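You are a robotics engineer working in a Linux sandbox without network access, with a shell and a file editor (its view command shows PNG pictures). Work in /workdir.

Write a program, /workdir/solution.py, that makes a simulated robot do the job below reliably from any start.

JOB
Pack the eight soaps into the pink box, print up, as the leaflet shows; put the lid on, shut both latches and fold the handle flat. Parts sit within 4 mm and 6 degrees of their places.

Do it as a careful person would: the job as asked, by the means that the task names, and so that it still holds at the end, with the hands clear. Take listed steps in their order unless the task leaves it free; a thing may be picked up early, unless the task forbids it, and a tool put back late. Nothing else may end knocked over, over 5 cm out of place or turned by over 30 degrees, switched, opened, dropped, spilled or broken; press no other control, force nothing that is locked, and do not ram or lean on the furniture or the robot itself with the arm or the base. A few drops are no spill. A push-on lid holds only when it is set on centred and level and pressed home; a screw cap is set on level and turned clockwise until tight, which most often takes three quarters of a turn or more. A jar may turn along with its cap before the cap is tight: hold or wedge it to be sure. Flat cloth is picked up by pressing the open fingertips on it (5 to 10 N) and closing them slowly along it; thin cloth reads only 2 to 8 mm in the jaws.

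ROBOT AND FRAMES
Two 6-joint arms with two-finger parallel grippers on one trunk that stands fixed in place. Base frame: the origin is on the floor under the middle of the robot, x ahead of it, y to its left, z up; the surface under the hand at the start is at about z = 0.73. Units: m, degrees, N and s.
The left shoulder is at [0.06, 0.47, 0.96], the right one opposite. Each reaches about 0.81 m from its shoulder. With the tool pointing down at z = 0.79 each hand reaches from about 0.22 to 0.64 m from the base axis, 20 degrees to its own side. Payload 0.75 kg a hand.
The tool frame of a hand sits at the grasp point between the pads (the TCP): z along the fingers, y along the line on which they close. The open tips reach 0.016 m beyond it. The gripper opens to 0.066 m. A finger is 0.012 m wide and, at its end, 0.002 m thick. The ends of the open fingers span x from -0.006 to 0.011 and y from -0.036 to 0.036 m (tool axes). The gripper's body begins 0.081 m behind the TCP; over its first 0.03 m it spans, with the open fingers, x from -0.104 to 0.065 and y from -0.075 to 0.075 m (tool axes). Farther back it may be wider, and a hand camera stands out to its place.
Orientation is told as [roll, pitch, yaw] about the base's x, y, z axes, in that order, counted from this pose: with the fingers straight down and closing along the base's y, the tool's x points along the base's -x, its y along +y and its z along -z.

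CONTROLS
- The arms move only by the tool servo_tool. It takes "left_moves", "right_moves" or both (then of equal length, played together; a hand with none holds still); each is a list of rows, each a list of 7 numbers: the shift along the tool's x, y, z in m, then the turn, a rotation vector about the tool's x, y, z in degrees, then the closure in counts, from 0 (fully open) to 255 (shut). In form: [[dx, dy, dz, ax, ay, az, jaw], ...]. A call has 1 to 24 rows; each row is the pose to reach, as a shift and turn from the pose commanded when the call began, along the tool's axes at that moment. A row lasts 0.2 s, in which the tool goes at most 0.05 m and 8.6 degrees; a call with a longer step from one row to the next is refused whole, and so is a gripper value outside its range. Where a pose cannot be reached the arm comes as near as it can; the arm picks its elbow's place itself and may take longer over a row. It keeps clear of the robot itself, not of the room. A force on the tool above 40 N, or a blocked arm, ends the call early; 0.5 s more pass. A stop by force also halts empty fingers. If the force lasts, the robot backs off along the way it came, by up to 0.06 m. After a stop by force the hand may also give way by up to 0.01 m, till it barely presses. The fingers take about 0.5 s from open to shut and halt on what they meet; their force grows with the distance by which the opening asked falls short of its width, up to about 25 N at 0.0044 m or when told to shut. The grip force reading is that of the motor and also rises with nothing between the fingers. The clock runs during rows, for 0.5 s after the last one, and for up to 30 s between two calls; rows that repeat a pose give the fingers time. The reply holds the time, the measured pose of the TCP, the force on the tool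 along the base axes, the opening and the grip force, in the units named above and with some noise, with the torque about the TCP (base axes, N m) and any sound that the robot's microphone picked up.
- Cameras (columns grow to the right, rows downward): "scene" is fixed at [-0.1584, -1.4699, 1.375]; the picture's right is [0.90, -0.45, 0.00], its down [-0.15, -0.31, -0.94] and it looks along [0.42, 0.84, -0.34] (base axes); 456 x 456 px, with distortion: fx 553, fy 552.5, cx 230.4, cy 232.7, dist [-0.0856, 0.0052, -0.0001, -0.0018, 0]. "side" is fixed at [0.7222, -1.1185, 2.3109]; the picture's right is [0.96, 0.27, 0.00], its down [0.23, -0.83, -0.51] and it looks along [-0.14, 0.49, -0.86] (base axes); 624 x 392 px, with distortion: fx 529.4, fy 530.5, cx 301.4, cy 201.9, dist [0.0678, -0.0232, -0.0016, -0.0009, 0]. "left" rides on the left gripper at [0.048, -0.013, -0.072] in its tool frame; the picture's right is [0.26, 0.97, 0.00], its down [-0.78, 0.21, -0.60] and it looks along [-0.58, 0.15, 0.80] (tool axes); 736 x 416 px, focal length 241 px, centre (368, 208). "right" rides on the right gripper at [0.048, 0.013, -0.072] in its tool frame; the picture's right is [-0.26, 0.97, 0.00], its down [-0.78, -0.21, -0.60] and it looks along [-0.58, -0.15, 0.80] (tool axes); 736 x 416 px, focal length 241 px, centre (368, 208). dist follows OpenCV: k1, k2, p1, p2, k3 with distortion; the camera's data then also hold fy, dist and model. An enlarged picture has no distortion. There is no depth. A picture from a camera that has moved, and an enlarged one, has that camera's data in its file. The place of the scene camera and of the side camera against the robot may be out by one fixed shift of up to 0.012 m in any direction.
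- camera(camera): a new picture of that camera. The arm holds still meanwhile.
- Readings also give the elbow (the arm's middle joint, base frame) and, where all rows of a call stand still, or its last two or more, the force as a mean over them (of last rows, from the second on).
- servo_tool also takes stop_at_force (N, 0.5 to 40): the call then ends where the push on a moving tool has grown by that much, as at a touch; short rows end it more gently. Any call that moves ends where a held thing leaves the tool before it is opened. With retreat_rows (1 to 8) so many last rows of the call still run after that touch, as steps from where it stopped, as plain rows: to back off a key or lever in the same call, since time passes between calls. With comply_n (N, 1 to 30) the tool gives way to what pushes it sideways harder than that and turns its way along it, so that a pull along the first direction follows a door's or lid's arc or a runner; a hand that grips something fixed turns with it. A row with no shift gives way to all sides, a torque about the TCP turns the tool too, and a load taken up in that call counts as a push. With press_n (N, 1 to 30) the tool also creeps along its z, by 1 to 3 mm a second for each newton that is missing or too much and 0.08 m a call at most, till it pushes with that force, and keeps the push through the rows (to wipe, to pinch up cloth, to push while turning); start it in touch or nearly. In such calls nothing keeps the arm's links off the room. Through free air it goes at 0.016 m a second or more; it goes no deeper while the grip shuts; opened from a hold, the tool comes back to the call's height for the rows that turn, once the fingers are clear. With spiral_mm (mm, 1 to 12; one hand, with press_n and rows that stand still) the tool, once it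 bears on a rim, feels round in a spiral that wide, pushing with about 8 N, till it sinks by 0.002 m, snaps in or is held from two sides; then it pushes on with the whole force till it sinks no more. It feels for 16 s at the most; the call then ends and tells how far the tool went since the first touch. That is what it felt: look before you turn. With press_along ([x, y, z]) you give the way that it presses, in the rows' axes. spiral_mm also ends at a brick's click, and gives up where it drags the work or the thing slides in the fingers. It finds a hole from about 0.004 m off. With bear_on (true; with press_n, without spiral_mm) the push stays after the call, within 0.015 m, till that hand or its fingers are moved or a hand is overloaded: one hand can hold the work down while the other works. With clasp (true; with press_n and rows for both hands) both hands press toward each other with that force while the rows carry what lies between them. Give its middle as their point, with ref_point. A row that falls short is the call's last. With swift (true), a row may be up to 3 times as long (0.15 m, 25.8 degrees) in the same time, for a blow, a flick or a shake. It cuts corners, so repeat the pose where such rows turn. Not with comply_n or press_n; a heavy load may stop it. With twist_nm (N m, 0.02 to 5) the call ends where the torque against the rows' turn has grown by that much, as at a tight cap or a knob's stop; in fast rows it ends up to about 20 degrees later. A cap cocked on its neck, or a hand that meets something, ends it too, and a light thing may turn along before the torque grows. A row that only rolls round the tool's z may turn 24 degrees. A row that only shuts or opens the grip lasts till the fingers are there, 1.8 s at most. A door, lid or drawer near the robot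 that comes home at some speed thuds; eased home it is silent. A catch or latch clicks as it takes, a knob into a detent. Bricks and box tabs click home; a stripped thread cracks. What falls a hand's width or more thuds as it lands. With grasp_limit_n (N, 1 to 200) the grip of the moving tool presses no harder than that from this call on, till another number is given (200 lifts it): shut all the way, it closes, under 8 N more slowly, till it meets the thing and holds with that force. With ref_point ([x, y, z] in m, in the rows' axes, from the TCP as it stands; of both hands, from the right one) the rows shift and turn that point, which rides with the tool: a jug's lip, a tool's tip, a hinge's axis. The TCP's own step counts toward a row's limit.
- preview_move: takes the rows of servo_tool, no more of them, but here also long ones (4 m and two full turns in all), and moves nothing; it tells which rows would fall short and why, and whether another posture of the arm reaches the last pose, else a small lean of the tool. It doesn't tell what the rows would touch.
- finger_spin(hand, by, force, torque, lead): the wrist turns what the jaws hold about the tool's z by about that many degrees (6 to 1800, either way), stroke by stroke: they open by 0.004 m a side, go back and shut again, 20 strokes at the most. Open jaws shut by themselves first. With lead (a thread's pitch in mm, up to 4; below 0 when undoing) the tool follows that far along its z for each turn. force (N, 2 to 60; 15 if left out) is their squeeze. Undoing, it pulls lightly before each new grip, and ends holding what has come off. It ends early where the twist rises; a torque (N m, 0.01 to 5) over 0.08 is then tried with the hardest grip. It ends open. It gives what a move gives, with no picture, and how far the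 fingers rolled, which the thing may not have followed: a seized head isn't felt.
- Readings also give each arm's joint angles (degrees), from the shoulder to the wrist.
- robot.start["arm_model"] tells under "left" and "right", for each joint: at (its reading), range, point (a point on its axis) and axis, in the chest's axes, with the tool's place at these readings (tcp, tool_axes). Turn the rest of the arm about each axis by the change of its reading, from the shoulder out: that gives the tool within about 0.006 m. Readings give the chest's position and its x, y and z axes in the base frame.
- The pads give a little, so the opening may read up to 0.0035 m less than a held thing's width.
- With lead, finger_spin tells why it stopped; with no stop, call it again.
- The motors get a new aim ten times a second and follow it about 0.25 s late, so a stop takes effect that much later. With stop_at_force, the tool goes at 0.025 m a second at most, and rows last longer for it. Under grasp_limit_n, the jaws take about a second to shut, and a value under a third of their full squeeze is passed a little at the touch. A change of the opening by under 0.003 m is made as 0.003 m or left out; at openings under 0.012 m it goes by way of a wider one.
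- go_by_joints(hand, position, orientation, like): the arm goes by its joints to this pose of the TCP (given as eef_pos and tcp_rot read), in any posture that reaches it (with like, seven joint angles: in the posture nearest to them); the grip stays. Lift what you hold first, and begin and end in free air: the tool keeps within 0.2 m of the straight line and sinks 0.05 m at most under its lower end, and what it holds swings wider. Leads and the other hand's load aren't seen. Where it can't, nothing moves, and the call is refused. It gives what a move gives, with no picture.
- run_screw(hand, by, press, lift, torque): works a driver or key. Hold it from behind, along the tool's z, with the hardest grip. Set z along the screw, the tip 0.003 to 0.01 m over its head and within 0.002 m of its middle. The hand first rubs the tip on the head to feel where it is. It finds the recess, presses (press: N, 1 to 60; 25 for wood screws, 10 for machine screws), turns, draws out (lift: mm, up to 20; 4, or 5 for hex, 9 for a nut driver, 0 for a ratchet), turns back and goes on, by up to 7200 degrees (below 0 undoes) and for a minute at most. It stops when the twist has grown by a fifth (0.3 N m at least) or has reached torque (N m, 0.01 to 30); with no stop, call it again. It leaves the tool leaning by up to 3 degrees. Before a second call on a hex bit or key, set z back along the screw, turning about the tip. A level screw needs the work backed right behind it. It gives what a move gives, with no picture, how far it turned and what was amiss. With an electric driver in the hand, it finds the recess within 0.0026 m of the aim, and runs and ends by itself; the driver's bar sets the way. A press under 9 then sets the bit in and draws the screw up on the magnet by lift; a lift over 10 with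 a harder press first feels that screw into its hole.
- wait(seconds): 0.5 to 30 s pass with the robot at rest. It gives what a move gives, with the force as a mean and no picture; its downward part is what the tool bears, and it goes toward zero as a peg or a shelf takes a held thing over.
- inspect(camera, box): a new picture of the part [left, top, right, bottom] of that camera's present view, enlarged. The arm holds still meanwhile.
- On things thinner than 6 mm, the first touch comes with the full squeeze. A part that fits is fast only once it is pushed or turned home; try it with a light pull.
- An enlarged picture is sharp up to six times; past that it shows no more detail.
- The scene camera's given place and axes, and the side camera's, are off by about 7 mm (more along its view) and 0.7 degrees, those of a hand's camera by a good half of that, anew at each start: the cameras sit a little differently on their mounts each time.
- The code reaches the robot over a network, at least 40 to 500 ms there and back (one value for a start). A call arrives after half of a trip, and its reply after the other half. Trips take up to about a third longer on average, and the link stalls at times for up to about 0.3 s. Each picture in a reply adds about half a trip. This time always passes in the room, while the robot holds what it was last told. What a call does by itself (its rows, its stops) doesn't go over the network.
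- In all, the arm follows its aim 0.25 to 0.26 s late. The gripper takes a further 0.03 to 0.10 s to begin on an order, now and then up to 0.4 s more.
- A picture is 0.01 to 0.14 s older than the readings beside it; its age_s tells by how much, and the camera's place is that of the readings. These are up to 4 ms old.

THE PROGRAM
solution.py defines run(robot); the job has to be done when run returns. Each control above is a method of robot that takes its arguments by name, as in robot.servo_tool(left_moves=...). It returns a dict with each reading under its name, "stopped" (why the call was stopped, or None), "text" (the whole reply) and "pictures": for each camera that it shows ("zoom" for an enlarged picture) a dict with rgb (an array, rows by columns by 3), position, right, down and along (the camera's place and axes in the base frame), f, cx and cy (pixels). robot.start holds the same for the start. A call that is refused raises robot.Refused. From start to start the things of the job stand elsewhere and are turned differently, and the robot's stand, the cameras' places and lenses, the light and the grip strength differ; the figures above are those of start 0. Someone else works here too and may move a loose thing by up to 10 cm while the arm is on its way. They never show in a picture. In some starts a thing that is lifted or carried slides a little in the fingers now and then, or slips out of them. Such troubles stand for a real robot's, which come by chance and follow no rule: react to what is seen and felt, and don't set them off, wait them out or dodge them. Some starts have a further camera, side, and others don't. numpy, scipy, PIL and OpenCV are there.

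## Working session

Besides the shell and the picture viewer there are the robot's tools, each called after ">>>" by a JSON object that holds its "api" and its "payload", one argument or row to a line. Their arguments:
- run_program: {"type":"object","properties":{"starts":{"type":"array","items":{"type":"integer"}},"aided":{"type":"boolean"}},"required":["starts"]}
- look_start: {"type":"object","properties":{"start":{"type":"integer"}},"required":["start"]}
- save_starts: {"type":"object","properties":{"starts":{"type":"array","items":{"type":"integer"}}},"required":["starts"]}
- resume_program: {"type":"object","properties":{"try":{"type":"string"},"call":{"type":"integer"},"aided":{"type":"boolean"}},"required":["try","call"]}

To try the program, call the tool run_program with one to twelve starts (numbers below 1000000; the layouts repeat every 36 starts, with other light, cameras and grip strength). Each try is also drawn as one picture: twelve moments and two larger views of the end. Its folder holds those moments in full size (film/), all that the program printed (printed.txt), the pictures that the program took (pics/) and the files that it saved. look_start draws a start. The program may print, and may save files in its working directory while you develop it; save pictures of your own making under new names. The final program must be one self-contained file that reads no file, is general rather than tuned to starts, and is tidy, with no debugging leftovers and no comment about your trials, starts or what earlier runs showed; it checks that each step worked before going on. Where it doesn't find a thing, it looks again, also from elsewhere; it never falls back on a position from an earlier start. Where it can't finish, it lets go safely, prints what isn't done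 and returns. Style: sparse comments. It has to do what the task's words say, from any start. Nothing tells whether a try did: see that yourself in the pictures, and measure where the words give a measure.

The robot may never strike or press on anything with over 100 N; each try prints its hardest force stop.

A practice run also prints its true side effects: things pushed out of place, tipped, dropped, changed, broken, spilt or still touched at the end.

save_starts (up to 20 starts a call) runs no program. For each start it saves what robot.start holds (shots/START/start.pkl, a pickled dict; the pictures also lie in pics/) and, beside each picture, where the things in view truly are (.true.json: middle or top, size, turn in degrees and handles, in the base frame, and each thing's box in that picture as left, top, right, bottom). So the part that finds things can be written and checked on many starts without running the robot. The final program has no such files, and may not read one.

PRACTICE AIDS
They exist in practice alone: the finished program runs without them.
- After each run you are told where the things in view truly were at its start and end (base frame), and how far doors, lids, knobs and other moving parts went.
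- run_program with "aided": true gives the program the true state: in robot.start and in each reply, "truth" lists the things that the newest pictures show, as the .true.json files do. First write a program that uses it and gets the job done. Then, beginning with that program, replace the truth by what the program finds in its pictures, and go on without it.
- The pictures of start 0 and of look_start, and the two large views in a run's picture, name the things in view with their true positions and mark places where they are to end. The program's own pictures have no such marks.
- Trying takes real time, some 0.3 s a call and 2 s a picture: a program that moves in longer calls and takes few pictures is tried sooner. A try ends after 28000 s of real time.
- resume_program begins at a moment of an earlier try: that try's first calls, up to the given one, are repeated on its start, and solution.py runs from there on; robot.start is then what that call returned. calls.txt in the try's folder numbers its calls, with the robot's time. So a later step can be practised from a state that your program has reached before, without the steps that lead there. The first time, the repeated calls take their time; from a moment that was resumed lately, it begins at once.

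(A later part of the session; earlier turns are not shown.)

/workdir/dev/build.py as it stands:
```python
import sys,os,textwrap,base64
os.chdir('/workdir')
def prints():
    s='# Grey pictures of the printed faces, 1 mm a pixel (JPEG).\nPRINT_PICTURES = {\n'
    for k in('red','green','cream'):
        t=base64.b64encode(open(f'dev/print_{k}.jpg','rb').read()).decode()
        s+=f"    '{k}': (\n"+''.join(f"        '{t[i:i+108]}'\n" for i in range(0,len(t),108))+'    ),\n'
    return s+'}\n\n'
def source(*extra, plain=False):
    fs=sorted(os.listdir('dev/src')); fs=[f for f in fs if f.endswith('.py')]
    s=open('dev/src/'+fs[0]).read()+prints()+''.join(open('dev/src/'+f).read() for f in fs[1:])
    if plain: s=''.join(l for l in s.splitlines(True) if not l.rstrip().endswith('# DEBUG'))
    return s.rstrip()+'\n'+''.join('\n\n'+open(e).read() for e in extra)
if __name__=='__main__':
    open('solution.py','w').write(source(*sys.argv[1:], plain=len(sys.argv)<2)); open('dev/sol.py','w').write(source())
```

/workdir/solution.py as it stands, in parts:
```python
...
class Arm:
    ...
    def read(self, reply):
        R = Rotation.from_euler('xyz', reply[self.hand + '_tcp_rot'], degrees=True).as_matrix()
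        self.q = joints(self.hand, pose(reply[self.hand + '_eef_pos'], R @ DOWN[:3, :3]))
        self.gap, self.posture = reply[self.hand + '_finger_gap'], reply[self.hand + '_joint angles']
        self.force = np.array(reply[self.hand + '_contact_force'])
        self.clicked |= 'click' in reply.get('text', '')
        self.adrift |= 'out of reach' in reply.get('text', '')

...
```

```bash
cd /workdir && cat dev/src/a_core.py dev/src/e_arm.py
```

```text
"""Pack eight soaps into the pink box, put the lid on, shut the latches, fold the handle."""
import base64
import itertools

import cv2
import numpy as np
from scipy.spatial.transform import Rotation

# ---------------------------------------------------------------- poses (4 x 4, or stacks of them)

DEG = np.pi / 180
TABLE = 0.73


def pose(p=(0, 0, 0), R=np.eye(3)):
    p, R = np.asarray(p, float), np.asarray(R)
    T = np.zeros(np.broadcast_shapes(p.shape[:-1], R.shape[:-2]) + (4, 4))
    T[..., :3, :3], T[..., :3, 3], T[..., 3, 3] = R, p, 1
    return T


def shift(x=0.0, y=0.0, z=0.0):
    return pose(np.stack(np.broadcast_arrays(x, y, z), -1))


def up(height):
    return shift(z=height)


def turn(axis, degrees):
    c, s = np.cos(degrees * DEG), np.sin(degrees * DEG)
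    i, j = ((1, 2), (2, 0), (0, 1))['xyz'.index(axis)]
    T = np.tile(np.eye(4), np.shape(c) + (1, 1))
    T[..., i, i], T[..., i, j], T[..., j, i], T[..., j, j] = c, -s, s, c
    return T


def flat(x, y, yaw, z=TABLE):
    return shift(x, y, z) @ turn('z', yaw)


def inv(T):
    R = np.swapaxes(T[..., :3, :3], -1, -2)
    return pose(-(R @ T[..., :3, 3:])[..., 0], R)


def apply(T, points):
    return np.asarray(points) @ np.swapaxes(T[..., :3, :3], -1, -2) + T[..., None, :3, 3]


def from_twist(twist):
    """Shift in m, then rotation vector in radians."""
    return pose(twist[..., :3], Rotation.from_rotvec(twist[..., 3:]).as_matrix())


def to_twist(T):
    return np.concatenate([T[..., :3, 3], Rotation.from_matrix(T[..., :3, :3]).as_rotvec()], -1)


def adjoint(T):
    R = T[:3, :3]
    return np.block([[R, np.cross(T[:3, 3], R.T).T], [np.zeros((3, 3)), R]])


def between(A, B, parts):
    """Poses at these parts of the straight way from A to B."""
    return A @ from_twist(np.outer(parts, to_twist(inv(A) @ B)))


def yaw_of(T):
    return np.arctan2(T[..., 1, 0], T[..., 0, 0]) / DEG


def tilt_of(T):
    return np.arccos(np.clip(T[..., 2, 2], -1, 1)) / DEG


def wrap(degrees, period=360):
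    return (degrees + period / 2) % period - period / 2


def norm(v):
    return np.linalg.norm(v, axis=-1)


def unit(v):
    return v / (norm(v)[..., None] + 1e-12)


def spread(metres, degrees):
    return np.array([metres] * 3 + [degrees * DEG] * 3)


def grid(*axes):
    return np.stack(np.meshgrid(*axes, indexing='ij'), -1).reshape(-1, len(axes))


# ---------------------------------------------------------------- the robot

HANDS = ('right', 'left')
SHOULDER = {'left': np.array([0.06, 0.47, 0.96]), 'right': np.array([0.06, -0.47, 0.96])}
UPPER_ARM, FOREARM, HAND = 0.3059, 0.3, 0.2
# Joints: azimuth, upper arm elevation, elbow bend, forearm roll, wrist bend, wrist roll.
JOINT_LOW = np.array([-110, 8, 6, -170, 10, -171])
JOINT_HIGH = np.array([110, 135, 150, 170, 123, 171])
STIFFNESS = np.array([3.3, 3.3, 0.65, 0.65])  # N m a degree, from the upper arm to the wrist bend
DOWN = pose(R=np.diag([-1.0, 1.0, -1.0]))
TIP = shift(0.0035, 0, 0.0156)
OPEN = 0.066


def joint_frames(hand, q):
    T, frames = pose(SHOULDER[hand]), []
    angles = np.moveaxis(q * [1, -1, 1, 1, 1, 1], -1, 0)
    for axis, angle, length in zip('zyyxyx', angles, (0, UPPER_ARM, FOREARM, 0, 0, HAND)):
        T = T @ turn(axis, angle)
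        frames.append(T)
        T = T @ shift(length)
    return frames + [T @ turn('y', 90)]


def forward(hand, q):
    return joint_frames(hand, q)[-1]


def joints(hand, T):
    """Joint angles for a tool pose; beyond reach the elbow bend turns negative."""
    wrist = T[..., :3, 3] - HAND * T[..., :3, 2] - SHOULDER[hand]
    cos = (norm(wrist) ** 2 - UPPER_ARM ** 2 - FOREARM ** 2) / (2 * UPPER_ARM * FOREARM)
    bend = np.arccos(np.clip(cos, -1, 1))
    azimuth = np.arctan2(wrist[..., 1], wrist[..., 0]) / DEG
    rise = (np.arctan2(wrist[..., 2], norm(wrist[..., :2]))
            + np.arctan2(FOREARM * np.sin(bend), UPPER_ARM + FOREARM * np.cos(bend))) / DEG
    M = inv(turn('z', azimuth) @ turn('y', bend / DEG - rise)) @ T @ turn('y', -90)
    return np.stack([azimuth, rise, bend / DEG - 100 * np.maximum(cos - 1, 0),
                     np.arctan2(M[..., 1, 0], -M[..., 2, 0]) / DEG,
                     np.arccos(np.clip(M[..., 0, 0], -1, 1)) / DEG,
                     np.arctan2(M[..., 0, 1], M[..., 0, 2]) / DEG], -1)


def joint_margin(q):
    return np.minimum(q - JOINT_LOW, JOINT_HIGH - q).min(-1)


def gravity_torques(hand, q, load):
    frames = joint_frames(hand, q)
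    elbow, wrist, tool = (frames[i][..., :3, 3] for i in (2, 4, 6))
    gripper = (wrist + tool) / 2 - 0.01 * frames[6][..., :3, 0]
    torques = []
    for i, axis in ((1, 1), (2, 1), (3, 0), (4, 1)):
        masses = ((elbow, 1.0 * (i < 2)), (wrist, 1.0 * (i < 3)), (gripper, 0.9), (tool, load))
        moment = sum(mass * (place - frames[i][..., :3, 3]) for place, mass in masses)
        torques.append((np.cross(moment, [0, 0, -9.8]) * frames[i][..., :3, axis]).sum(-1))
    return np.stack(torques, -1) * [-1, 1, 1, 1]


def bearing_down(hand, q):
    """How far each joint's command has to lead it for the tool to press down with one newton."""
    extra = np.zeros(q.shape)
    extra[..., 1:5] = (gravity_torques(hand, q, 1 / 9.8) - gravity_torques(hand, q, 0)) / STIFFNESS
    return extra


def finger_points(gap, heights=(0, 0.01, 0.02, 0.035, 0.057, 0.067)):
    """Corners of one finger's cross-sections at these heights over its tip, in the tool frame."""
    return np.array([[x, gap / 2 + y, 0.0156 - h] for h in heights
                     for x in (-0.0011 - 0.38 * h, 0.0079 + 0.21 * h + 0.3 * max(h - 0.035, 0))
                     for y in (0.09 * h, min(0.0023 + 0.42 * h, 0.028))])


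# ---------------------------------------------------------------- the things

SOAP = {'red': np.array([0.113, 0.058, 0.035]), 'green': np.array([0.121, 0.060, 0.044]),
        'cream': np.array([0.113, 0.056, 0.030])}
NAMES = {kind: kind + ' soap' * (kind in SOAP) for kind in (*SOAP, 'box', 'lid', 'leaflet')}
MASS = {'red': 0.202, 'green': 0.28, 'cream': 0.165, 'lid': 0.2}

# The box's frame lies in the middle of its foot, the lid's in the middle of its lower edge,
# a soap's in the middle of its printed face; x runs along each. Outlines are half length,
# half width and corner radius.
BOX_HEIGHT, BOX_FLOOR, SKIRT = 0.15, 0.003, 0.0157
RIM_OUT, RIM_IN = np.array([0.1462, 0.095, 0.0384]), np.array([0.1354, 0.084, 0.0287])
FOOT_OUT, FOOT_IN = np.array([0.1157, 0.0666, 0.021]), np.array([0.1141, 0.0647, 0.019])
BRACKET = np.array([0.1606, 0.0459, 0.137])
LID_OUT, LID_SEAT = np.array([0.1513, 0.1, 0.0425]), 0.139


def outline_distance(points, outline):
    q = np.abs(points[..., :2]) - outline[..., :2] + outline[..., 2:]
    return norm(np.maximum(q, 0)) + np.minimum(q.max(-1), 0) - outline[..., 2]


def outline_points(outline, z, along=18, across=8, corner=5):
    """Points and outward normals round a rounded rectangle."""
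    a, b, r = outline
    angles = (np.arange(4 * corner) + 0.5) / corner * np.pi / 2
    rows = [[np.sign(c) * (a - r) + r * c, np.sign(s) * (b - r) + r * s, z, c, s, 0]
            for c, s in zip(np.cos(angles), np.sin(angles))]
    for s in (1, -1):
        rows += [[t * (a - r), s * b, z, 0, s, 0] for t in np.linspace(-1, 1, along)]
        rows += [[s * a, t * (b - r), z, s, 0, 0] for t in np.linspace(-1, 1, across)]
    return np.hsplit(np.array(rows), 2)


# ---------------------------------------------------------------- moving an arm

# How far each joint's command has to lead it, going up and going down, and how much that varies.
LEAD = np.array([[0.2, 1.6, 0.5, 0.1, 0.2, 0.4], [-0.2, -0.6, -0.4, -0.5, -0.3, -0.1]])
LEAD_RANGE = np.array([1.1, 1.5, 1.3, 1.5, 1.0, 1.3])


class Setback(Exception):
    """A step didn't work, or found things changed."""


def camera_mount(hand):
    side = 1 if hand == 'right' else -1
    axes = [[-0.256 * side, 0.9667, 0], [-0.7758, -0.2054 * side, -0.5966], [-0.5768, -0.1528 * side, 0.8025]]
    return pose((0.0483, 0.0129 * side, -0.0722), Rotation.from_matrix(np.transpose(axes)).as_matrix())


def camera_place(picture):
    return pose(picture['position'], np.c_[picture['right'], picture['down'], picture['along']])


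class Arm:
    def __init__(self, robot, hand, estimate):
        self.robot, self.hand, self.estimate = robot, hand, estimate
        self.mount, self.balance = camera_mount(hand), 1.0
        self.held, self.grasp, self.opening, self.clicked = None, None, OPEN, False
        self.lead, self.adrift = LEAD.copy(), False
        self.read(robot.start)
        self.command, self.learnt_at, self.given_mount = self.q, self.q, camera_mount(hand)
        self.given_mount[:, 3] = (inv(forward(hand, self.q)) @ camera_place(robot.start['pictures'][hand]))[:, 3]

    @property
    def load(self):
        return MASS[self.held.kind] if self.held else 0.0

    @property
    def tool(self):
        return self.estimate.tool(self.hand, self.q, self.load)

    @property
    def pressed(self):
        return norm(self.force) > 15

    def joints_for(self, T):
        return self.estimate.joints(self.hand, T, self.load)

    def points(self):
        own = gripper_points(self.gap)
        return np.vstack([own, apply(self.grasp, BODY[self.held.kind])]) if self.held else own

    def room(self, T, layout):
        """The least distance of the hand at T to the things and to the robot's body."""
        points = self.points()
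        return min(gaps(layout, apply(T, points)).min(), body_gap(self.hand, self.joints_for(T), T, points))

    def read(self, reply):
        R = Rotation.from_euler('xyz', reply[self.hand + '_tcp_rot'], degrees=True).as_matrix()
        self.q = joints(self.hand, pose(reply[self.hand + '_eef_pos'], R @ DOWN[:3, :3]))
        self.gap, self.posture = reply[self.hand + '_finger_gap'], reply[self.hand + '_joint angles']
        self.force = np.array(reply[self.hand + '_contact_force'])
        self.clicked |= 'click' in reply.get('text', '')
        self.adrift |= 'out of reach' in reply.get('text', '')

    def play(self, commands, **options):
        """Runs through these commanded joint angles, one a row."""
        jaw = float(np.clip(255 * (1 - self.opening / OPEN), 0, 255))
        for first in range(0, len(commands), 24):
            part = np.array(commands[first:first + 24])
            steps = to_twist(inv(forward(self.hand, self.command)) @ forward(self.hand, part)) / spread(1, 1)
            reply = self.robot.servo_tool(**{self.hand + '_moves': [[*map(float, s), jaw] for s in steps]}, **options)
            self.read(reply)
            self.command = part[-1]
            if reply['stopped'] or np.abs(self.command - self.q).max() > 25:
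                self.command, self.adrift = self.q, True
                raise Setback(reply['stopped'] or f'the {self.hand} arm does not follow')

    def take_bearings(self):
        """Rows count from the commanded pose, which is no longer known once a row has fallen short or stopped."""
        T = forward(self.hand, self.q)
        angles = Rotation.from_matrix((T @ DOWN)[:3, :3]).as_euler('xyz', degrees=True)
        self.command, self.adrift = self.q, False
        self.read(self.robot.go_by_joints(hand=self.hand, position=T[:3, 3].tolist(), orientation=angles.tolist(),
                                          like=list(self.posture)))

    def rows(self, corners, step, dwell=False):
        """Rows through these joint angles that ease in and out of each."""
        rows, corners = [], np.clip(corners, JOINT_LOW + [0, 1, 0, 0, 0, 0], JOINT_HIGH + 2)
        for a, b in zip([self.command, *corners], corners):
            for n in itertools.count(1):
                parts = np.linspace(0, 1, n + 1)
                way = a + np.outer(0.3 * parts + 0.35 * (1 - np.cos(np.pi * parts)), b - a)
                T = forward(self.hand, way)
                moves = to_twist(inv(T[:-1]) @ T[1:])
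                if norm(moves[:, :3]).max() < step and norm(moves[:, 3:]).max() < min(8, 250 * step) * DEG:
                    break
            rows += list(way[1:]) + [b] * dwell
        return rows + [b] * (not dwell)

    def go(self, way, step=0.02, learn=True, dwell=False):
        """Moves through these joint readings, leading each joint by what its friction takes."""
        way, commands = [self.q, *way], [self.command]
        for a, b in zip(way, way[1:]):
            lead = np.where(np.abs(b - a) > 0.06, np.where(b > a, *self.lead), commands[-1] - b)
            commands.append(b + lead)
        self.play(self.rows(commands[1:], step, dwell))
        if learn and not (self.pressed or self.adrift):
            change = way[-1] - way[-2]
            correction = 0.8 * (self.command - self.q - np.where(change > 0, *self.lead))
            used = np.array([change > 0.06, change < -0.06])
            # Far from where they were learnt, both leads of a joint are off alike.
            self.lead += correction * (used | (used.any(0) & (np.abs(self.q - self.learnt_at).max() > 12)))
            self.lead, self.learnt_at = np.clip(self.lead, LEAD - LEAD_RANGE, LEAD + LEAD_RANGE), self.q

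    def press(self, T, force):
        """Moves to a pose on a surface, bearing down on it with this force."""
        q = self.joints_for(T)
        extra = force * bearing_down(self.hand, q)
        rising = np.where(np.abs(q - self.q) > 1, q > self.q, extra > 0)
        self.play(self.rows([q + extra + np.where(rising, *self.lead)], 0.01))

    def line(self, *targets, step=0.02, learn=False):
        """Moves straight to each of these true poses in turn."""
        way = []
        for a, b in zip([self.tool, *targets], targets):
            count = int(norm(a[:3, 3] - b[:3, 3]) / 0.04) + 1
            way += list(self.joints_for(between(a, b, np.arange(1, count + 1) / count)))
        if joint_margin(np.array(way)).min() < -3:
            raise Setback(f'the {self.hand} arm cannot reach')
        self.go(way, step, learn)

    def miss(self, T, point=TIP):
        """How far this point of the tool is from where it would be at T, in base axes."""
        return (self.tool @ point)[:3, 3] - (T @ point)[:3, 3]

    def settle(self, T, point=TIP, across=0.0008, upright=0.003, tries=6):
        """Brings a point of the tool onto its place; the other joints make up for the sticky shoulder."""
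        for _ in range(tries):
            miss, turned = self.miss(T, point), norm(to_twist(inv(T) @ self.tool)[3:]) / DEG
            if norm(miss[:2]) < across and abs(miss[2]) < upright and turned < 1.2:
                return True
            if self.pressed:
                break
            wanted = self.joints_for(T)
            at = self.estimate.tool(self.hand, wanted + np.eye(7)[:, 1:] * 0.01, self.load) @ point
            J = np.c_[at[1:, :3, 3] - at[0, :3, 3], to_twist(inv(at[0]) @ at[1:])[:, 3:]].T / 0.01
            J /= np.array([across, across, upright, *[1.2 * DEG] * 3])[:, None]
            error, best = self.q - wanted, None
            for free in itertools.product((False, True), repeat=6):
                free, left = np.array(free), error.copy()
                if free.any():
                    left[free] = -np.linalg.lstsq(J[:, free], J[:, ~free] @ error[~free], rcond=None)[0]
                scatter = norm(J.T) * [0.05, 0.25, 0.12, 0.15, 0.12, 0.15] * free
                cost = norm(J @ left) ** 2 + norm(scatter) ** 2
                if best is None or cost < best[0]:
                    best = cost, wanted + left
            if np.abs(best[1] - self.q).max() <= 0.06:
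                break
            self.go([best[1]])
        return norm(self.miss(T, point)[:2]) < 2 * across

    def raised(self, q, height):
        """The posture with the tool that much higher, drawn in as far as the arm's length demands."""
        T = forward(self.hand, q)
        wrist = T[:3, 3] - HAND * T[:3, 2] - SHOULDER[self.hand]
        height = min(height, 0.5 - wrist[2])
        if height <= 0:
            return q
        beyond = max(norm(wrist[:2]) - np.sqrt(0.595 ** 2 - (wrist[2] + height) ** 2), 0)
        return np.clip(joints(self.hand, shift(*-beyond * unit(wrist[:2]), height) @ T), JOINT_LOW, JOINT_HIGH)

    def travel(self, T, layout):
        """Goes to T by the lowest way that clears the things of the layout."""
        goal, points, best = self.joints_for(T), self.points(), None
        if joint_margin(goal) < -3:
            raise Setback(f'the {self.hand} arm cannot reach')
        for rise, fall in sorted(itertools.product((0, 0.03, 0.06, 0.1, 0.14, 0.19, 0.25), repeat=2), key=sum):
            corners = [self.q, self.raised(self.q, rise), self.raised(goal, fall), goal]
            legs = list(zip(corners, corners[1:]))
            way = np.vstack([np.linspace(a, b, int(np.abs(b - a).max() / 2.5) + 2) for a, b in legs])
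            tools = self.estimate.tool(self.hand, way, self.load)
            clouds = apply(tools, points)
            room = np.c_[gaps(layout, clouds), clouds[..., 2].min(1) - TABLE, body_gap(self.hand, way, tools, points)]
            need = 0.025
            for end in (0, -1):
                away = norm(clouds - clouds[end])[:, ::8].max(1) - np.abs(tools[:, 2, 3] - tools[end, 2, 3])
                need = np.minimum(need, room[end] - 0.002 + 0.3 * np.maximum(away - 0.03, 0)[:, None])
            slack = (room - need).min()
            if best is None or slack > best[0]:
                best = slack, [b for a, b in legs if b is not a]
            if slack >= 0:
                break
        if best[0] < -0.02:
            raise Setback(f'the {self.hand} arm finds no clear way')
        if self.adrift:
            self.take_bearings()
        self.go(best[1], 0.03 if self.held else 0.045, dwell=True)

    def fingers(self, opening, **options):
        self.opening = opening
        self.play([self.command] * 3, **options)

    def picture(self):
        for _ in range(3):
            before = self.tool
            picture = self.robot.camera(camera=self.hand)['pictures'][self.hand]
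            self.q = joints(self.hand, camera_place(picture) @ inv(self.given_mount))
            if (np.abs(to_twist(inv(before) @ self.tool)) < spread(0.0007, 0.2)).all():
                break
        view = View(picture, self.balance)
        view.hand, view.q, view.load, view.mount = self.hand, self.q, self.load, self.mount
        self.estimate.follow(self.hand, self.q)
        return view
```

```bash
cd /workdir && python dev/build.py && awk 'length>120' solution.py | wc -l && wc -l solution.py && python -c "import ast;ast.parse(open('solution.py').read())" && (python -m pyflakes solution.py 2>/dev/null || echo "no pyflakes"); grep -c DEBUG solution.py; cp -r dev/src dev/src_042
```

```text
0
2372 solution.py
no pyflakes
0
```

>>> {"api": "run_program", "payload": {
  "starts": [1081,1084,1087,1090,1093,1096,1099,1102,1105,1108,1111,1114]
}}

```text
start 1081: the program ran to its end; ended at 931 s after 569 calls; force stops 0; side effects: none; picture: runs/042_start1081/film.png
truly, at the start (base frame, m): storage box middle [0.397, -0.231, 0.805], turned -15.0 degrees; soap pack middle [0.33, 0.398, 0.747], turned -90.0 degrees; soap pack middle [0.486, -0.017, 0.747], turned -3.0 degrees; soap pack middle [0.407, 0.126, 0.745], turned 19.0 degrees; soap pack middle [0.236, 0.127, 0.752], turned -96.0 degrees; soap pack middle [0.479, 0.287, 0.752], turned -58.0 degrees; soap pack middle [0.289, 0.005, 0.747], turned 15.0 degrees; soap pack middle [0.535, 0.09, 0.747], turned -91.0 degrees; soap pack middle [0.343, 0.263, 0.745], turned -90.0 degrees; soap box lid middle [0.448, -0.586, 0.741], turned 68.0 degrees; pink box left latch middle [0.247, -0.191, 0.841], turned to 168.0 degrees (shut 0.0, open 168.0); leaflet middle [0.689, 0.275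, 0.863], turned -94.0 degrees
truly, at the end (base frame, m): storage box middle [0.417, -0.238, 0.805], turned -81.0 degrees; soap pack middle [0.405, -0.169, 0.785], turned 9.0 degrees; soap pack middle [0.406, -0.168, 0.75], turned -171.0 degrees; soap pack middle [0.406, -0.168, 0.818], turned -171.0 degrees; soap pack middle [0.416, -0.238, 0.755], turned 9.0 degrees; soap pack middle [0.427, -0.309, 0.75], turned 8.0 degrees; soap pack middle [0.426, -0.308, 0.785], turned -171.0 degrees; soap pack middle [0.428, -0.308, 0.818], turned 9.0 degrees; soap box lid middle [0.415, -0.239, 0.88], turned 98.0 degrees; pink box right latch middle [0.441, -0.399, 0.87], turned to 0.0 degrees (shut 0.0, open 168.0); soap lid carry handle middle [0.44, -0.235, 0.887], turned to -0.0 degrees (shut 0.0, open 90.0)
truly, parts that move: pink box left latch turns from 0 (shut) to 168 (open) degrees: 168 at the start, 0 to 168 on the way, 0 at the end; soap lid carry handle turns from 0 (shut) to 90 (open) degrees: 90 at the start, -0 to 90 on the way, -0 at the end; pink box right latch turns from 0 (shut) to 168 (open) degrees: 168 at the start, 0 to 168 on the way, 0 at the end
The box is packed and shut.

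start 1084: the program ran to its end; ended at 1007 s after 633 calls; force stops 0; side effects: none; picture: runs/042_start1084/film.png
truly, at the start (base frame, m): storage box middle [0.468, -0.27, 0.805], turned 104.0 degrees; soap pack middle [0.291, 0.196, 0.747], turned -96.0 degrees; soap pack middle [0.477, -0.015, 0.747], turned -96.0 degrees; soap pack middle [0.586, 0.16, 0.745], turned -129.0 degrees; soap pack middle [0.302, 0.013, 0.752], turned 83.0 degrees; soap pack middle [0.482, 0.163, 0.752], turned -90.0 degrees; soap pack middle [0.386, 0.005, 0.747], turned -88.0 degrees; soap pack middle [0.581, 0.008, 0.747], turned -103.0 degrees; soap pack middle [0.378, 0.165, 0.745], turned -95.0 degrees; soap box lid middle [0.467, -0.631, 0.741], turned -176.0 degrees; pink box left latch middle [0.506, -0.421, 0.841], turned to 168.0 degrees (shut 0.0, open 168.0)
truly, at the end (base frame, m): storage box middle [0.468, -0.263, 0.805], turned 105.0 degrees; soap pack middle [0.487, -0.332, 0.75], turned -165.0 degrees; soap pack middle [0.45, -0.195, 0.785], turned -165.0 degrees; soap pack middle [0.485, -0.332, 0.818], turned -165.0 degrees; soap pack middle [0.468, -0.264, 0.755], turned 15.0 degrees; soap pack middle [0.468, -0.262, 0.799], turned 15.0 degrees; soap pack middle [0.452, -0.196, 0.75], turned -166.0 degrees; soap pack middle [0.486, -0.332, 0.785], turned -165.0 degrees; soap pack middle [0.45, -0.195, 0.818], turned 15.0 degrees; soap box lid middle [0.468, -0.264, 0.88], turned -75.0 degrees; pink box left latch middle [0.51, -0.42, 0.87], turned to 0.0 degrees (shut 0.0, open 168.0); soap lid carry handle middle [0.444, -0.271, 0.887], turned to -0.0 degrees (shut 0.0, open 90.0)
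truly, parts that move: pink box left latch turns from 0 (shut) to 168 (open) degrees: 168 at the start, 0 to 168 on the way, 0 at the end; soap lid carry handle turns from 0 (shut) to 90 (open) degrees: 90 at the start, -0 to 90 on the way, -0 at the end; pink box right latch turns from 0 (shut) to 168 (open) degrees: 168 at the start, 0 to 168 on the way, 0 at the end
Setback: stopped in row 7 (right hand): the held thing left the tool; the commanded pose is now the measured one
Setback: stopped in row 8 (right hand): the held thing left the tool; the commanded pose is now the measured one
Setback: stopped in row 12 (left hand): the held thing left the tool; the commanded pose is now the measured one
Setback: stopped in row 8 (left hand): the held thing left the tool; the commanded pose is now the measured one
The box is packed and shut.

start 1087: the program ran to its end; ended at 1193 s after 632 calls; force stops 0; side effects: none; picture: runs/042_start1087/film.png
truly, at the start (base frame, m): storage box middle [0.438, -0.25, 0.805], turned -90.0 degrees; soap pack middle [0.275, 0.161, 0.747], turned 58.0 degrees; soap pack middle [0.356, -0.008, 0.747], turned 122.0 degrees; soap pack middle [0.587, 0.234, 0.745], turned -23.0 degrees; soap pack middle [0.284, -0.207, 0.752], turned -97.0 degrees; soap pack middle [0.474, 0.202, 0.752], turned -90.0 degrees; soap pack middle [0.638, -0.18, 0.747], turned -15.0 degrees; soap pack middle [0.565, -0.021, 0.747], turned -17.0 degrees; soap pack middle [0.379, 0.196, 0.745], turned -91.0 degrees; soap box lid middle [0.47, -0.618, 0.741], turned -108.0 degrees; pink box right latch middle [0.438, -0.406, 0.841], turned to 168.0 degrees (shut 0.0, open 168.0); pink box left latch middle [0.438, -0.094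, 0.841], turned to 168.0 degrees (shut 0.0, open 168.0); soap lid carry handle middle [0.47, -0.618, 0.773], turned to 90.0 degrees (shut 0.0, open 90.0)
truly, at the end (base frame, m): storage box middle [0.436, -0.266, 0.805], turned -82.0 degrees; soap pack middle [0.425, -0.196, 0.785], turned 8.0 degrees; soap pack middle [0.427, -0.195, 0.75], turned 8.0 degrees; soap pack middle [0.446, -0.335, 0.818], turned -172.0 degrees; soap pack middle [0.435, -0.266, 0.799], turned 8.0 degrees; soap pack middle [0.435, -0.266, 0.755], turned -172.0 degrees; soap pack middle [0.445, -0.336, 0.75], turned 8.0 degrees; soap pack middle [0.445, -0.336, 0.785], turned -172.0 degrees; soap pack middle [0.427, -0.196, 0.818], turned 8.0 degrees; soap box lid middle [0.436, -0.266, 0.88], turned -82.0 degrees; pink box right latch middle [0.459, -0.427, 0.87], turned to 0.0 degrees (shut 0.0, open 168.0); soap lid carry handle middle [0.411, -0.27, 0.887], turned to -0.0 degrees (shut 0.0, open 90.0)
truly, parts that move: pink box right latch turns from 0 (shut) to 168 (open) degrees: 168 at the start, 0 to 168 on the way, 0 at the end; pink box left latch turns from 0 (shut) to 168 (open) degrees: 168 at the start, 0 to 168 on the way, 0 at the end; soap lid carry handle turns from 0 (shut) to 90 (open) degrees: 90 at the start, -0 to 92 on the way, -0 at the end
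The box is packed and shut.

start 1090: the program ran to its end; ended at 1326 s after 904 calls; force stops 0; side effects: none; picture: runs/042_start1090/film.png
truly, at the start (base frame, m): storage box middle [0.629, -0.281, 0.805], turned 156.0 degrees; soap pack middle [0.326, 0.3, 0.747], turned 68.0 degrees; soap pack middle [0.361, -0.26, 0.747], turned -118.0 degrees; soap pack middle [0.629, 0.251, 0.745], turned -111.0 degrees; soap pack middle [0.357, -0.076, 0.752], turned -8.0 degrees; soap pack middle [0.523, 0.21, 0.752], turned 85.0 degrees; soap pack middle [0.473, 0.066, 0.747], turned -77.0 degrees; soap pack middle [0.599, 0.022, 0.747], turned -40.0 degrees; soap pack middle [0.431, 0.26, 0.745], turned -102.0 degrees; soap box lid middle [0.531, -0.622, 0.741], turned -163.0 degrees; pink box right latch middle [0.487, -0.218, 0.841], turned to 168.0 degrees (shut 0.0, open 168.0)
truly, at the end (base frame, m): storage box middle [0.432, -0.279, 0.805], turned 97.0 degrees; soap pack middle [0.44, -0.353, 0.75], turned -173.0 degrees; soap pack middle [0.425, -0.211, 0.75], turned 6.0 degrees; soap pack middle [0.44, -0.351, 0.818], turned 7.0 degrees; soap pack middle [0.432, -0.28, 0.799], turned -173.0 degrees; soap pack middle [0.431, -0.281, 0.755], turned 7.0 degrees; soap pack middle [0.424, -0.212, 0.785], turned -173.0 degrees; soap pack middle [0.425, -0.211, 0.818], turned 7.0 degrees; soap box lid middle [0.431, -0.281, 0.88], turned -83.0 degrees; pink box left latch middle [0.45, -0.442, 0.87], turned to 0.0 degrees (shut 0.0, open 168.0); soap lid carry handle middle [0.406, -0.284, 0.887], turned to -0.0 degrees (shut 0.0, open 90.0)
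truly, parts that move: pink box right latch turns from 0 (shut) to 168 (open) degrees: 168 at the start, -0 to 168 on the way, 0 at the end; soap lid carry handle turns from 0 (shut) to 90 (open) degrees: 90 at the start, -0 to 92 on the way, -0 at the end; pink box left latch turns from 0 (shut) to 168 (open) degrees: 167.9 at the start, -0 to 167.9 on the way, 0 at the end
Setback: stopped in row 7 (right hand): the held thing left the tool; the commanded pose is now the measured one
Setback: stopped in row 12 (left hand): the held thing left the tool; the commanded pose is now the measured one
Setback: stopped in row 7 (left hand): the held thing left the tool; the commanded pose is now the measured one
Setback: stopped in row 1 (left hand): the held thing left the tool; the commanded pose is now the measured one
Setback: a latch has not shut
Setback: a latch has not shut
The box is packed and shut.

start 1093: the program ran to its end; ended at 1095 s after 596 calls; force stops 0; side effects: none; picture: runs/042_start1093/film.png
truly, at the start (base frame, m): storage box middle [0.404, -0.229, 0.805], turned 5.0 degrees; soap pack middle [0.331, 0.319, 0.747], turned 34.0 degrees; soap pack middle [0.476, -0.044, 0.747], turned -150.0 degrees; soap pack middle [0.574, 0.267, 0.745], turned -95.0 degrees; soap pack middle [0.308, 0.09, 0.752], turned 9.0 degrees; soap pack middle [0.452, 0.334, 0.752], turned -78.0 degrees; soap pack middle [0.468, 0.165, 0.747], turned -105.0 degrees; soap pack middle [0.592, 0.029, 0.747], turned 91.0 degrees; soap pack middle [0.304, -0.014, 0.745], turned 11.0 degrees; soap box lid middle [0.483, -0.592, 0.741], turned 130.0 degrees; pink box left latch middle [0.249, -0.241, 0.841], turned to 168.0 degrees (shut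 0.0, open 168.0)
truly, at the end (base frame, m): storage box middle [0.388, -0.262, 0.805], turned -82.0 degrees; soap pack middle [0.377, -0.193, 0.785], turned 8.0 degrees; soap pack middle [0.399, -0.332, 0.818], turned 9.0 degrees; soap pack middle [0.388, -0.261, 0.755], turned 8.0 degrees; soap pack middle [0.388, -0.263, 0.799], turned 8.0 degrees; soap pack middle [0.398, -0.334, 0.75], turned -173.0 degrees; soap pack middle [0.379, -0.193, 0.818], turned 8.0 degrees; soap box lid middle [0.387, -0.262, 0.88], turned 98.0 degrees; pink box right latch middle [0.411, -0.424, 0.87], turned to 0.0 degrees (shut 0.0, open 168.0); soap lid carry handle middle [0.412, -0.259, 0.887], turned to -0.0 degrees (shut 0.0, open 90.0)
truly, parts that move: pink box left latch turns from 0 (shut) to 168 (open) degrees: 168 at the start, -0 to 168 on the way, 0 at the end; soap lid carry handle turns from 0 (shut) to 90 (open) degrees: 90 at the start, -0 to 92 on the way, -0 at the end; pink box right latch turns from 0 (shut) to 168 (open) degrees: 168 at the start, -0 to 168 on the way, 0 at the end
Setback: stopped in row 6 (left hand): the held thing left the tool; the commanded pose is now the measured one
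Setback: the red soap lies elsewhere
Setback: stopped in row 15 (left hand): the held thing left the tool; the commanded pose is now the measured one
The box is packed and shut.

start 1096: the program ran to its end; ended at 929 s after 575 calls; force stops 0; side effects: none; picture: runs/042_start1096/film.png
truly, at the start (base frame, m): storage box middle [0.444, -0.268, 0.805], turned 4.0 degrees; soap pack middle [0.23, 0.084, 0.747], turned 78.0 degrees; soap pack middle [0.426, 0.005, 0.747], turned -92.0 degrees; soap pack middle [0.529, 0.241, 0.745], turned -97.0 degrees; soap pack middle [0.349, -0.102, 0.752], turned -180.0 degrees; soap pack middle [0.447, 0.14, 0.752], turned -92.0 degrees; soap pack middle [0.325, 0.008, 0.747], turned -93.0 degrees; soap pack middle [0.526, -0.081, 0.747], turned -114.0 degrees; soap pack middle [0.352, 0.206, 0.745], turned -79.0 degrees; soap box lid middle [0.476, -0.601, 0.741], turned 55.0 degrees; pink box left latch middle [0.289, -0.279, 0.841], turned to 168.0 degrees (shut 0.0, open 168.0); pink box right latch middle [0.599, -0.257, 0.841], turned to 168.0 degrees (shut 0.0, open 168.0); leaflet middle [0.706, 0.115, 0.863], turned -91.0 degrees
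truly, at the end (base frame, m): storage box middle [0.371, -0.322, 0.805], turned 86.0 degrees; soap pack middle [0.376, -0.251, 0.785], turned -4.0 degrees; soap pack middle [0.377, -0.251, 0.75], turned 175.0 degrees; soap pack middle [0.376, -0.252, 0.818], turned 176.0 degrees; soap pack middle [0.37, -0.322, 0.755], turned 176.0 degrees; soap pack middle [0.367, -0.395, 0.75], turned 176.0 degrees; soap pack middle [0.364, -0.393, 0.785], turned -4.0 degrees; soap pack middle [0.366, -0.393, 0.818], turned -4.0 degrees; soap box lid middle [0.369, -0.321, 0.88], turned 86.0 degrees; pink box left latch middle [0.359, -0.485, 0.87], turned to 0.0 degrees (shut 0.0, open 168.0); soap lid carry handle middle [0.394, -0.323, 0.887], turned to -0.0 degrees (shut 0.0, open 90.0); pink box right latch middle [0.383, -0.159, 0.87], turned to 0.0 degrees (shut 0.0, open 168.0)
truly, parts that move: pink box left latch turns from 0 (shut) to 168 (open) degrees: 168 at the start, 0 to 168 on the way, 0 at the end; pink box right latch turns from 0 (shut) to 168 (open) degrees: 168 at the start, -0 to 168 on the way, 0 at the end; soap lid carry handle turns from 0 (shut) to 90 (open) degrees: 90 at the start, -0 to 92 on the way, -0 at the end
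Setback: stopped in row 9 (left hand): the held thing left the tool; the commanded pose is now the measured one
Setback: stopped in row 1 (right hand): the held thing left the tool; the commanded pose is now the measured one
The box is packed and shut.

start 1099: the program ran to its end; ended at 1082 s after 688 calls; force stops 0; side effects: none; picture: runs/042_start1099/film.png
truly, at the start (base frame, m): storage box middle [0.489, -0.207, 0.805], turned -104.0 degrees; soap pack middle [0.386, 0.242, 0.747], turned 79.0 degrees; soap pack middle [0.572, 0.084, 0.747], turned -100.0 degrees; soap pack middle [0.695, 0.169, 0.745], turned -75.0 degrees; soap pack middle [0.386, 0.064, 0.752], turned -86.0 degrees; soap pack middle [0.576, 0.225, 0.752], turned -78.0 degrees; soap pack middle [0.473, 0.059, 0.747], turned -95.0 degrees; soap pack middle [0.686, -0.326, 0.747], turned -89.0 degrees; soap pack middle [0.485, 0.214, 0.745], turned -94.0 degrees; soap box lid middle [0.62, -0.621, 0.741], turned 114.0 degrees; pink box left latch middle [0.526, -0.055, 0.841], turned to 168.0 degrees (shut 0.0, open 168.0); pink box right latch middle [0.452, -0.358, 0.841], turned to 168.0 degrees (shut 0.0, open 168.0)
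truly, at the end (base frame, m): storage box middle [0.413, -0.267, 0.805], turned -81.0 degrees; soap pack middle [0.423, -0.339, 0.785], turned -171.0 degrees; soap pack middle [0.403, -0.199, 0.785], turned -172.0 degrees; soap pack middle [0.401, -0.198, 0.818], turned -171.0 degrees; soap pack middle [0.413, -0.268, 0.799], turned 9.0 degrees; soap pack middle [0.412, -0.268, 0.755], turned -171.0 degrees; soap pack middle [0.403, -0.198, 0.75], turned -171.0 degrees; soap pack middle [0.423, -0.338, 0.75], turned -172.0 degrees; soap pack middle [0.423, -0.337, 0.818], turned 9.0 degrees; soap box lid middle [0.411, -0.268, 0.88], turned 99.0 degrees; pink box right latch middle [0.437, -0.429, 0.87], turned to 0.0 degrees (shut 0.0, open 168.0); soap lid carry handle middle [0.436, -0.264, 0.887], turned to -0.0 degrees (shut 0.0, open 90.0)
truly, parts that move: pink box left latch turns from 0 (shut) to 168 (open) degrees: 168 at the start, 0 to 168 on the way, 0 at the end; pink box right latch turns from 0 (shut) to 168 (open) degrees: 168 at the start, -0 to 168 on the way, 0 at the end; soap lid carry handle turns from 0 (shut) to 90 (open) degrees: 90 at the start, -0 to 92 on the way, -0 at the end
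Setback: a finger landed on the red soap
The box is packed and shut.

start 1102: the program ran to its end; ended at 1034 s after 677 calls; force stops 0; side effects: none; picture: runs/042_start1102/film.png
truly, at the start (base frame, m): storage box middle [0.468, -0.323, 0.805], turned 0.0 degrees; soap pack middle [0.334, 0.277, 0.747], turned 95.0 degrees; soap pack middle [0.311, 0.13, 0.747], turned 46.0 degrees; soap pack middle [0.576, 0.231, 0.745], turned -174.0 degrees; soap pack middle [0.354, -0.006, 0.752], turned -14.0 degrees; soap pack middle [0.466, 0.185, 0.752], turned -91.0 degrees; soap pack middle [0.343, -0.146, 0.747], turned -149.0 degrees; soap pack middle [0.564, 0.108, 0.747], turned -91.0 degrees; soap pack middle [0.579, -0.109, 0.745], turned 8.0 degrees; soap box lid middle [0.452, -0.622, 0.741], turned 7.0 degrees; pink box left latch middle [0.312, -0.324, 0.841], turned to 168.0 degrees (shut 0.0, open 168.0)
truly, at the end (base frame, m): storage box middle [0.436, -0.288, 0.805], turned 95.0 degrees; soap pack middle [0.43, -0.217, 0.785], turned -175.0 degrees; soap pack middle [0.443, -0.36, 0.75], turned 5.0 degrees; soap pack middle [0.444, -0.358, 0.818], turned 6.0 degrees; soap pack middle [0.436, -0.289, 0.755], turned 6.0 degrees; soap pack middle [0.436, -0.288, 0.799], turned 5.0 degrees; soap pack middle [0.431, -0.217, 0.75], turned -174.0 degrees; soap pack middle [0.443, -0.359, 0.785], turned -176.0 degrees; soap pack middle [0.431, -0.218, 0.818], turned -175.0 degrees; soap box lid middle [0.434, -0.288, 0.88], turned 95.0 degrees; pink box left latch middle [0.451, -0.45, 0.87], turned to 0.0 degrees (shut 0.0, open 168.0); soap lid carry handle middle [0.459, -0.286, 0.887], turned to -0.0 degrees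 (shut 0.0, open 90.0)
truly, parts that move: pink box left latch turns from 0 (shut) to 168 (open) degrees: 168 at the start, -0 to 168 on the way, 0 at the end; soap lid carry handle turns from 0 (shut) to 90 (open) degrees: 90 at the start, -0 to 92 on the way, -0 at the end; pink box right latch turns from 0 (shut) to 168 (open) degrees: 168 at the start, 0 to 168 on the way, 0 at the end
Setback: a latch has not shut
The box is packed and shut.

start 1105: the program ran to its end; ended at 923 s after 595 calls; force stops 0; side effects: none; picture: runs/042_start1105/film.png
truly, at the start (base frame, m): storage box middle [0.448, -0.143, 0.805], turned -87.0 degrees; soap pack middle [0.284, 0.295, 0.747], turned -93.0 degrees; soap pack middle [0.626, -0.173, 0.747], turned -108.0 degrees; soap pack middle [0.587, 0.29, 0.745], turned 93.0 degrees; soap pack middle [0.281, -0.032, 0.752], turned -80.0 degrees; soap pack middle [0.483, 0.37, 0.752], turned 91.0 degrees; soap pack middle [0.384, 0.108, 0.747], turned -103.0 degrees; soap pack middle [0.551, 0.153, 0.747], turned 165.0 degrees; soap pack middle [0.364, 0.288, 0.745], turned -87.0 degrees; soap box lid middle [0.494, -0.556, 0.741], turned 24.0 degrees; pink box left latch middle [0.441, 0.013, 0.841], turned to 168.0 degrees (shut 0.0, open 168.0); pink box right latch middle [0.455, -0.298, 0.841], turned to 168.0 degrees (shut 0.0, open 168.0)
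truly, at the end (base frame, m): storage box middle [0.397, -0.265, 0.805], turned 98.0 degrees; soap pack middle [0.407, -0.335, 0.785], turned 8.0 degrees; soap pack middle [0.389, -0.195, 0.818], turned 7.0 degrees; soap pack middle [0.396, -0.265, 0.755], turned -172.0 degrees; soap pack middle [0.397, -0.265, 0.799], turned -171.0 degrees; soap pack middle [0.407, -0.335, 0.75], turned -173.0 degrees; soap pack middle [0.387, -0.193, 0.75], turned 8.0 degrees; soap pack middle [0.407, -0.334, 0.818], turned 8.0 degrees; soap box lid middle [0.396, -0.265, 0.88], turned 98.0 degrees; pink box left latch middle [0.419, -0.426, 0.87], turned to 0.0 degrees (shut 0.0, open 168.0); soap lid carry handle middle [0.421, -0.261, 0.887], turned to -0.0 degrees (shut 0.0, open 90.0)
truly, parts that move: pink box left latch turns from 0 (shut) to 168 (open) degrees: 168 at the start, -0 to 168 on the way, 0 at the end; pink box right latch turns from 0 (shut) to 168 (open) degrees: 168 at the start, 0 to 168 on the way, 0 at the end; soap lid carry handle turns from 0 (shut) to 90 (open) degrees: 90 at the start, -0 to 92 on the way, -0 at the end
Setback: the red soap lies elsewhere
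The box is packed and shut.

start 1108: the program ran to its end; ended at 1057 s after 715 calls; force stops 0; side effects: none; picture: runs/042_start1108/film.png
truly, at the start (base frame, m): storage box middle [0.488, -0.218, 0.805], turned -91.0 degrees; soap pack middle [0.335, 0.199, 0.747], turned -79.0 degrees; soap pack middle [0.699, -0.201, 0.747], turned -89.0 degrees; soap pack middle [0.621, 0.227, 0.745], turned -101.0 degrees; soap pack middle [0.322, -0.039, 0.752], turned 91.0 degrees; soap pack middle [0.526, 0.224, 0.752], turned -82.0 degrees; soap pack middle [0.442, 0.029, 0.747], turned 93.0 degrees; soap pack middle [0.57, 0.049, 0.747], turned 40.0 degrees; soap pack middle [0.43, 0.212, 0.745], turned -103.0 degrees; soap box lid middle [0.548, -0.617, 0.741], turned 144.0 degrees; pink box right latch middle [0.485, -0.374, 0.841], turned to 168.0 degrees (shut 0.0, open 168.0); pink box left latch middle [0.491, -0.063, 0.841], turned to 168.0 degrees (shut 0.0, open 168.0)
truly, at the end (base frame, m): storage box middle [0.446, -0.26, 0.805], turned -81.0 degrees; soap pack middle [0.436, -0.189, 0.75], turned 8.0 degrees; soap pack middle [0.436, -0.19, 0.785], turned 9.0 degrees; soap pack middle [0.436, -0.19, 0.818], turned -171.0 degrees; soap pack middle [0.447, -0.26, 0.755], turned 9.0 degrees; soap pack middle [0.446, -0.261, 0.799], turned 8.0 degrees; soap pack middle [0.457, -0.331, 0.75], turned 8.0 degrees; soap pack middle [0.458, -0.33, 0.818], turned 9.0 degrees; soap box lid middle [0.447, -0.261, 0.88], turned -81.0 degrees; pink box right latch middle [0.47, -0.421, 0.87], turned to 0.0 degrees (shut 0.0, open 168.0); soap lid carry handle middle [0.422, -0.265, 0.887], turned to -0.0 degrees (shut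 0.0, open 90.0)
truly, parts that move: pink box right latch turns from 0 (shut) to 168 (open) degrees: 168 at the start, -0 to 168 on the way, 0 at the end; pink box left latch turns from 0 (shut) to 168 (open) degrees: 168 at the start, -0 to 168 on the way, 0 at the end; soap lid carry handle turns from 0 (shut) to 90 (open) degrees: 90 at the start, -0 to 92 on the way, -0 at the end
Setback: the red soap is not where it was
Setback: stopped in row 5 (right hand): the held thing left the tool; the commanded pose is now the measured one
The box is packed and shut.

start 1111: the program ran to its end; ended at 1140 s after 718 calls; force stops 0; side effects: none; picture: runs/042_start1111/film.png
truly, at the start (base frame, m): storage box middle [0.51, -0.192, 0.805], turned 179.0 degrees; soap pack middle [0.329, 0.337, 0.747], turned -91.0 degrees; soap pack middle [0.523, 0.161, 0.747], turned -88.0 degrees; soap pack middle [0.637, 0.394, 0.745], turned 85.0 degrees; soap pack middle [0.324, 0.15, 0.752], turned -86.0 degrees; soap pack middle [0.469, 0.32, 0.752], turned -74.0 degrees; soap pack middle [0.432, 0.167, 0.747], turned -82.0 degrees; soap pack middle [0.641, 0.063, 0.747], turned -64.0 degrees; soap pack middle [0.5, 0.016, 0.745], turned 26.0 degrees; soap box lid middle [0.492, -0.525, 0.741], turned -73.0 degrees; pink box right latch middle [0.354, -0.19, 0.841], turned to 168.0 degrees (shut 0.0, open 168.0)
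truly, at the end (base frame, m): storage box middle [0.426, -0.248, 0.805], turned 97.0 degrees; soap pack middle [0.417, -0.178, 0.785], turned -173.0 degrees; soap pack middle [0.435, -0.318, 0.75], turned -173.0 degrees; soap pack middle [0.435, -0.318, 0.818], turned 8.0 degrees; soap pack middle [0.426, -0.249, 0.755], turned 8.0 degrees; soap pack middle [0.426, -0.249, 0.799], turned 8.0 degrees; soap pack middle [0.416, -0.177, 0.75], turned 8.0 degrees; soap pack middle [0.434, -0.319, 0.785], turned -174.0 degrees; soap pack middle [0.418, -0.178, 0.818], turned 7.0 degrees; soap box lid middle [0.425, -0.249, 0.88], turned 98.0 degrees; pink box left latch middle [0.447, -0.41, 0.87], turned to 0.0 degrees (shut 0.0, open 168.0); soap lid carry handle middle [0.45, -0.245, 0.887], turned to -0.0 degrees (shut 0.0, open 90.0)
truly, parts that move: pink box right latch turns from 0 (shut) to 168 (open) degrees: 168 at the start, -0 to 168 on the way, 0 at the end; soap lid carry handle turns from 0 (shut) to 90 (open) degrees: 90 at the start, -0 to 92 on the way, -0 at the end; pink box left latch turns from 0 (shut) to 168 (open) degrees: 167.9 at the start, -0 to 168 on the way, 0 at the end
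Setback: stopped in row 8 (right hand): the held thing left the tool; the commanded pose is now the measured one
Setback: stopped in row 6 (right hand): the held thing left the tool; the commanded pose is now the measured one
Setback: the red soap lies elsewhere
The box is packed and shut.

start 1114: the program ran to its end; ended at 1463 s after 730 calls; force stops 0; side effects: none; picture: runs/042_start1114/film.png
truly, at the start (base frame, m): storage box middle [0.392, -0.137, 0.805], turned -90.0 degrees; soap pack middle [0.223, 0.287, 0.747], turned -82.0 degrees; soap pack middle [0.433, 0.104, 0.747], turned -90.0 degrees; soap pack middle [0.539, 0.306, 0.745], turned -75.0 degrees; soap pack middle [0.241, -0.072, 0.752], turned -82.0 degrees; soap pack middle [0.43, 0.249, 0.752], turned -82.0 degrees; soap pack middle [0.271, 0.117, 0.747], turned 129.0 degrees; soap pack middle [0.542, 0.127, 0.747], turned -108.0 degrees; soap pack middle [0.322, 0.263, 0.745], turned -98.0 degrees; soap box lid middle [0.536, -0.511, 0.741], turned 138.0 degrees; pink box left latch middle [0.392, 0.019, 0.841], turned to 168.0 degrees (shut 0.0, open 168.0); pink box right latch middle [0.393, -0.293, 0.841], turned to 168.0 degrees (shut 0.0, open 168.0)
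truly, at the end (base frame, m): storage box middle [0.409, -0.249, 0.805], turned -80.0 degrees; soap pack middle [0.396, -0.18, 0.785], turned 10.0 degrees; soap pack middle [0.397, -0.18, 0.75], turned -170.0 degrees; soap pack middle [0.398, -0.179, 0.818], turned 11.0 degrees; soap pack middle [0.409, -0.25, 0.755], turned 10.0 degrees; soap pack middle [0.41, -0.25, 0.799], turned 11.0 degrees; soap pack middle [0.424, -0.318, 0.75], turned -169.0 degrees; soap pack middle [0.422, -0.319, 0.785], turned -169.0 degrees; soap pack middle [0.422, -0.318, 0.818], turned 11.0 degrees; soap box lid middle [0.407, -0.248, 0.88], turned 100.0 degrees; pink box right latch middle [0.438, -0.409, 0.87], turned to 0.0 degrees (shut 0.0, open 168.0); soap lid carry handle middle [0.431, -0.244, 0.887], turned to -0.0 degrees (shut 0.0, open 90.0)
truly, parts that move: pink box left latch turns from 0 (shut) to 168 (open) degrees: 168 at the start, 0 to 168 on the way, 0 at the end; pink box right latch turns from 0 (shut) to 168 (open) degrees: 168 at the start, -0 to 168 on the way, 0 at the end; soap lid carry handle turns from 0 (shut) to 90 (open) degrees: 90 at the start, -0 to 92 on the way, -0 at the end
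The box is packed and shut.
```

```bash
cd /workdir && ls runs/042_start1090 runs/042_start1090/film && cat runs/042_start1090/printed.txt | head -20; cat dev/ends.py | head -40
```

```text
runs/042_start1090:
calls.txt
film
film.png
pics
printed.txt
solution.py

runs/042_start1090/film:
00_0s.png
01_38s.png
02_98s.png
03_150s.png
04_211s.png
05_300s.png
06_472s.png
07_653s.png
08_804s.png
09_943s.png
10_1161s.png
11_1326s.png
Setback: stopped in row 7 (right hand): the held thing left the tool; the commanded pose is now the measured one
Setback: stopped in row 12 (left hand): the held thing left the tool; the commanded pose is now the measured one
Setback: stopped in row 7 (left hand): the held thing left the tool; the commanded pose is now the measured one
Setback: stopped in row 1 (left hand): the held thing left the tool; the commanded pose is now the measured one
Setback: a latch has not shut
Setback: a latch has not shut
The box is packed and shut.
from lg import *
import re
def endviews(pattern='02[246]_start*'):
    """(run, entry, kind) for views of the closed box taken with a level hand; kind 0 high, 1 low, 2 close"""
    out=[]
    for d in sorted(glob.glob('/workdir/runs/'+pattern)):
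        r=os.path.basename(d)
        if 'stroke' not in open(d+'/log.txt').read(): continue
        L=load(r); prev=None
        for n,e in L.items():
            if 'mount' not in e: continue
            tool=e['cam']@inv(e['mount'])
            if tool[2,2]>-0.35 and e['file']:
                z=tool[2,3]; B=e['poses'][0][1]; x=abs((inv(B)@tool@TIP)[0,3])
                e['run']=r; e['kind']=0 if z>0.92 else 1 if x>0.21 else 2; e['prev']=prev; out.append(e)
            prev=e
    return out
if __name__=='__main__':
    E=endviews()
    for e in E: e['prev']={k:e['prev'][k] for k in('poses','n')}; e.pop('x',None)
    pickle.dump(E,open('ends.pkl','wb'))
    import collections; print(collections.Counter((e['hand'],e['kind']) for e in E))
```

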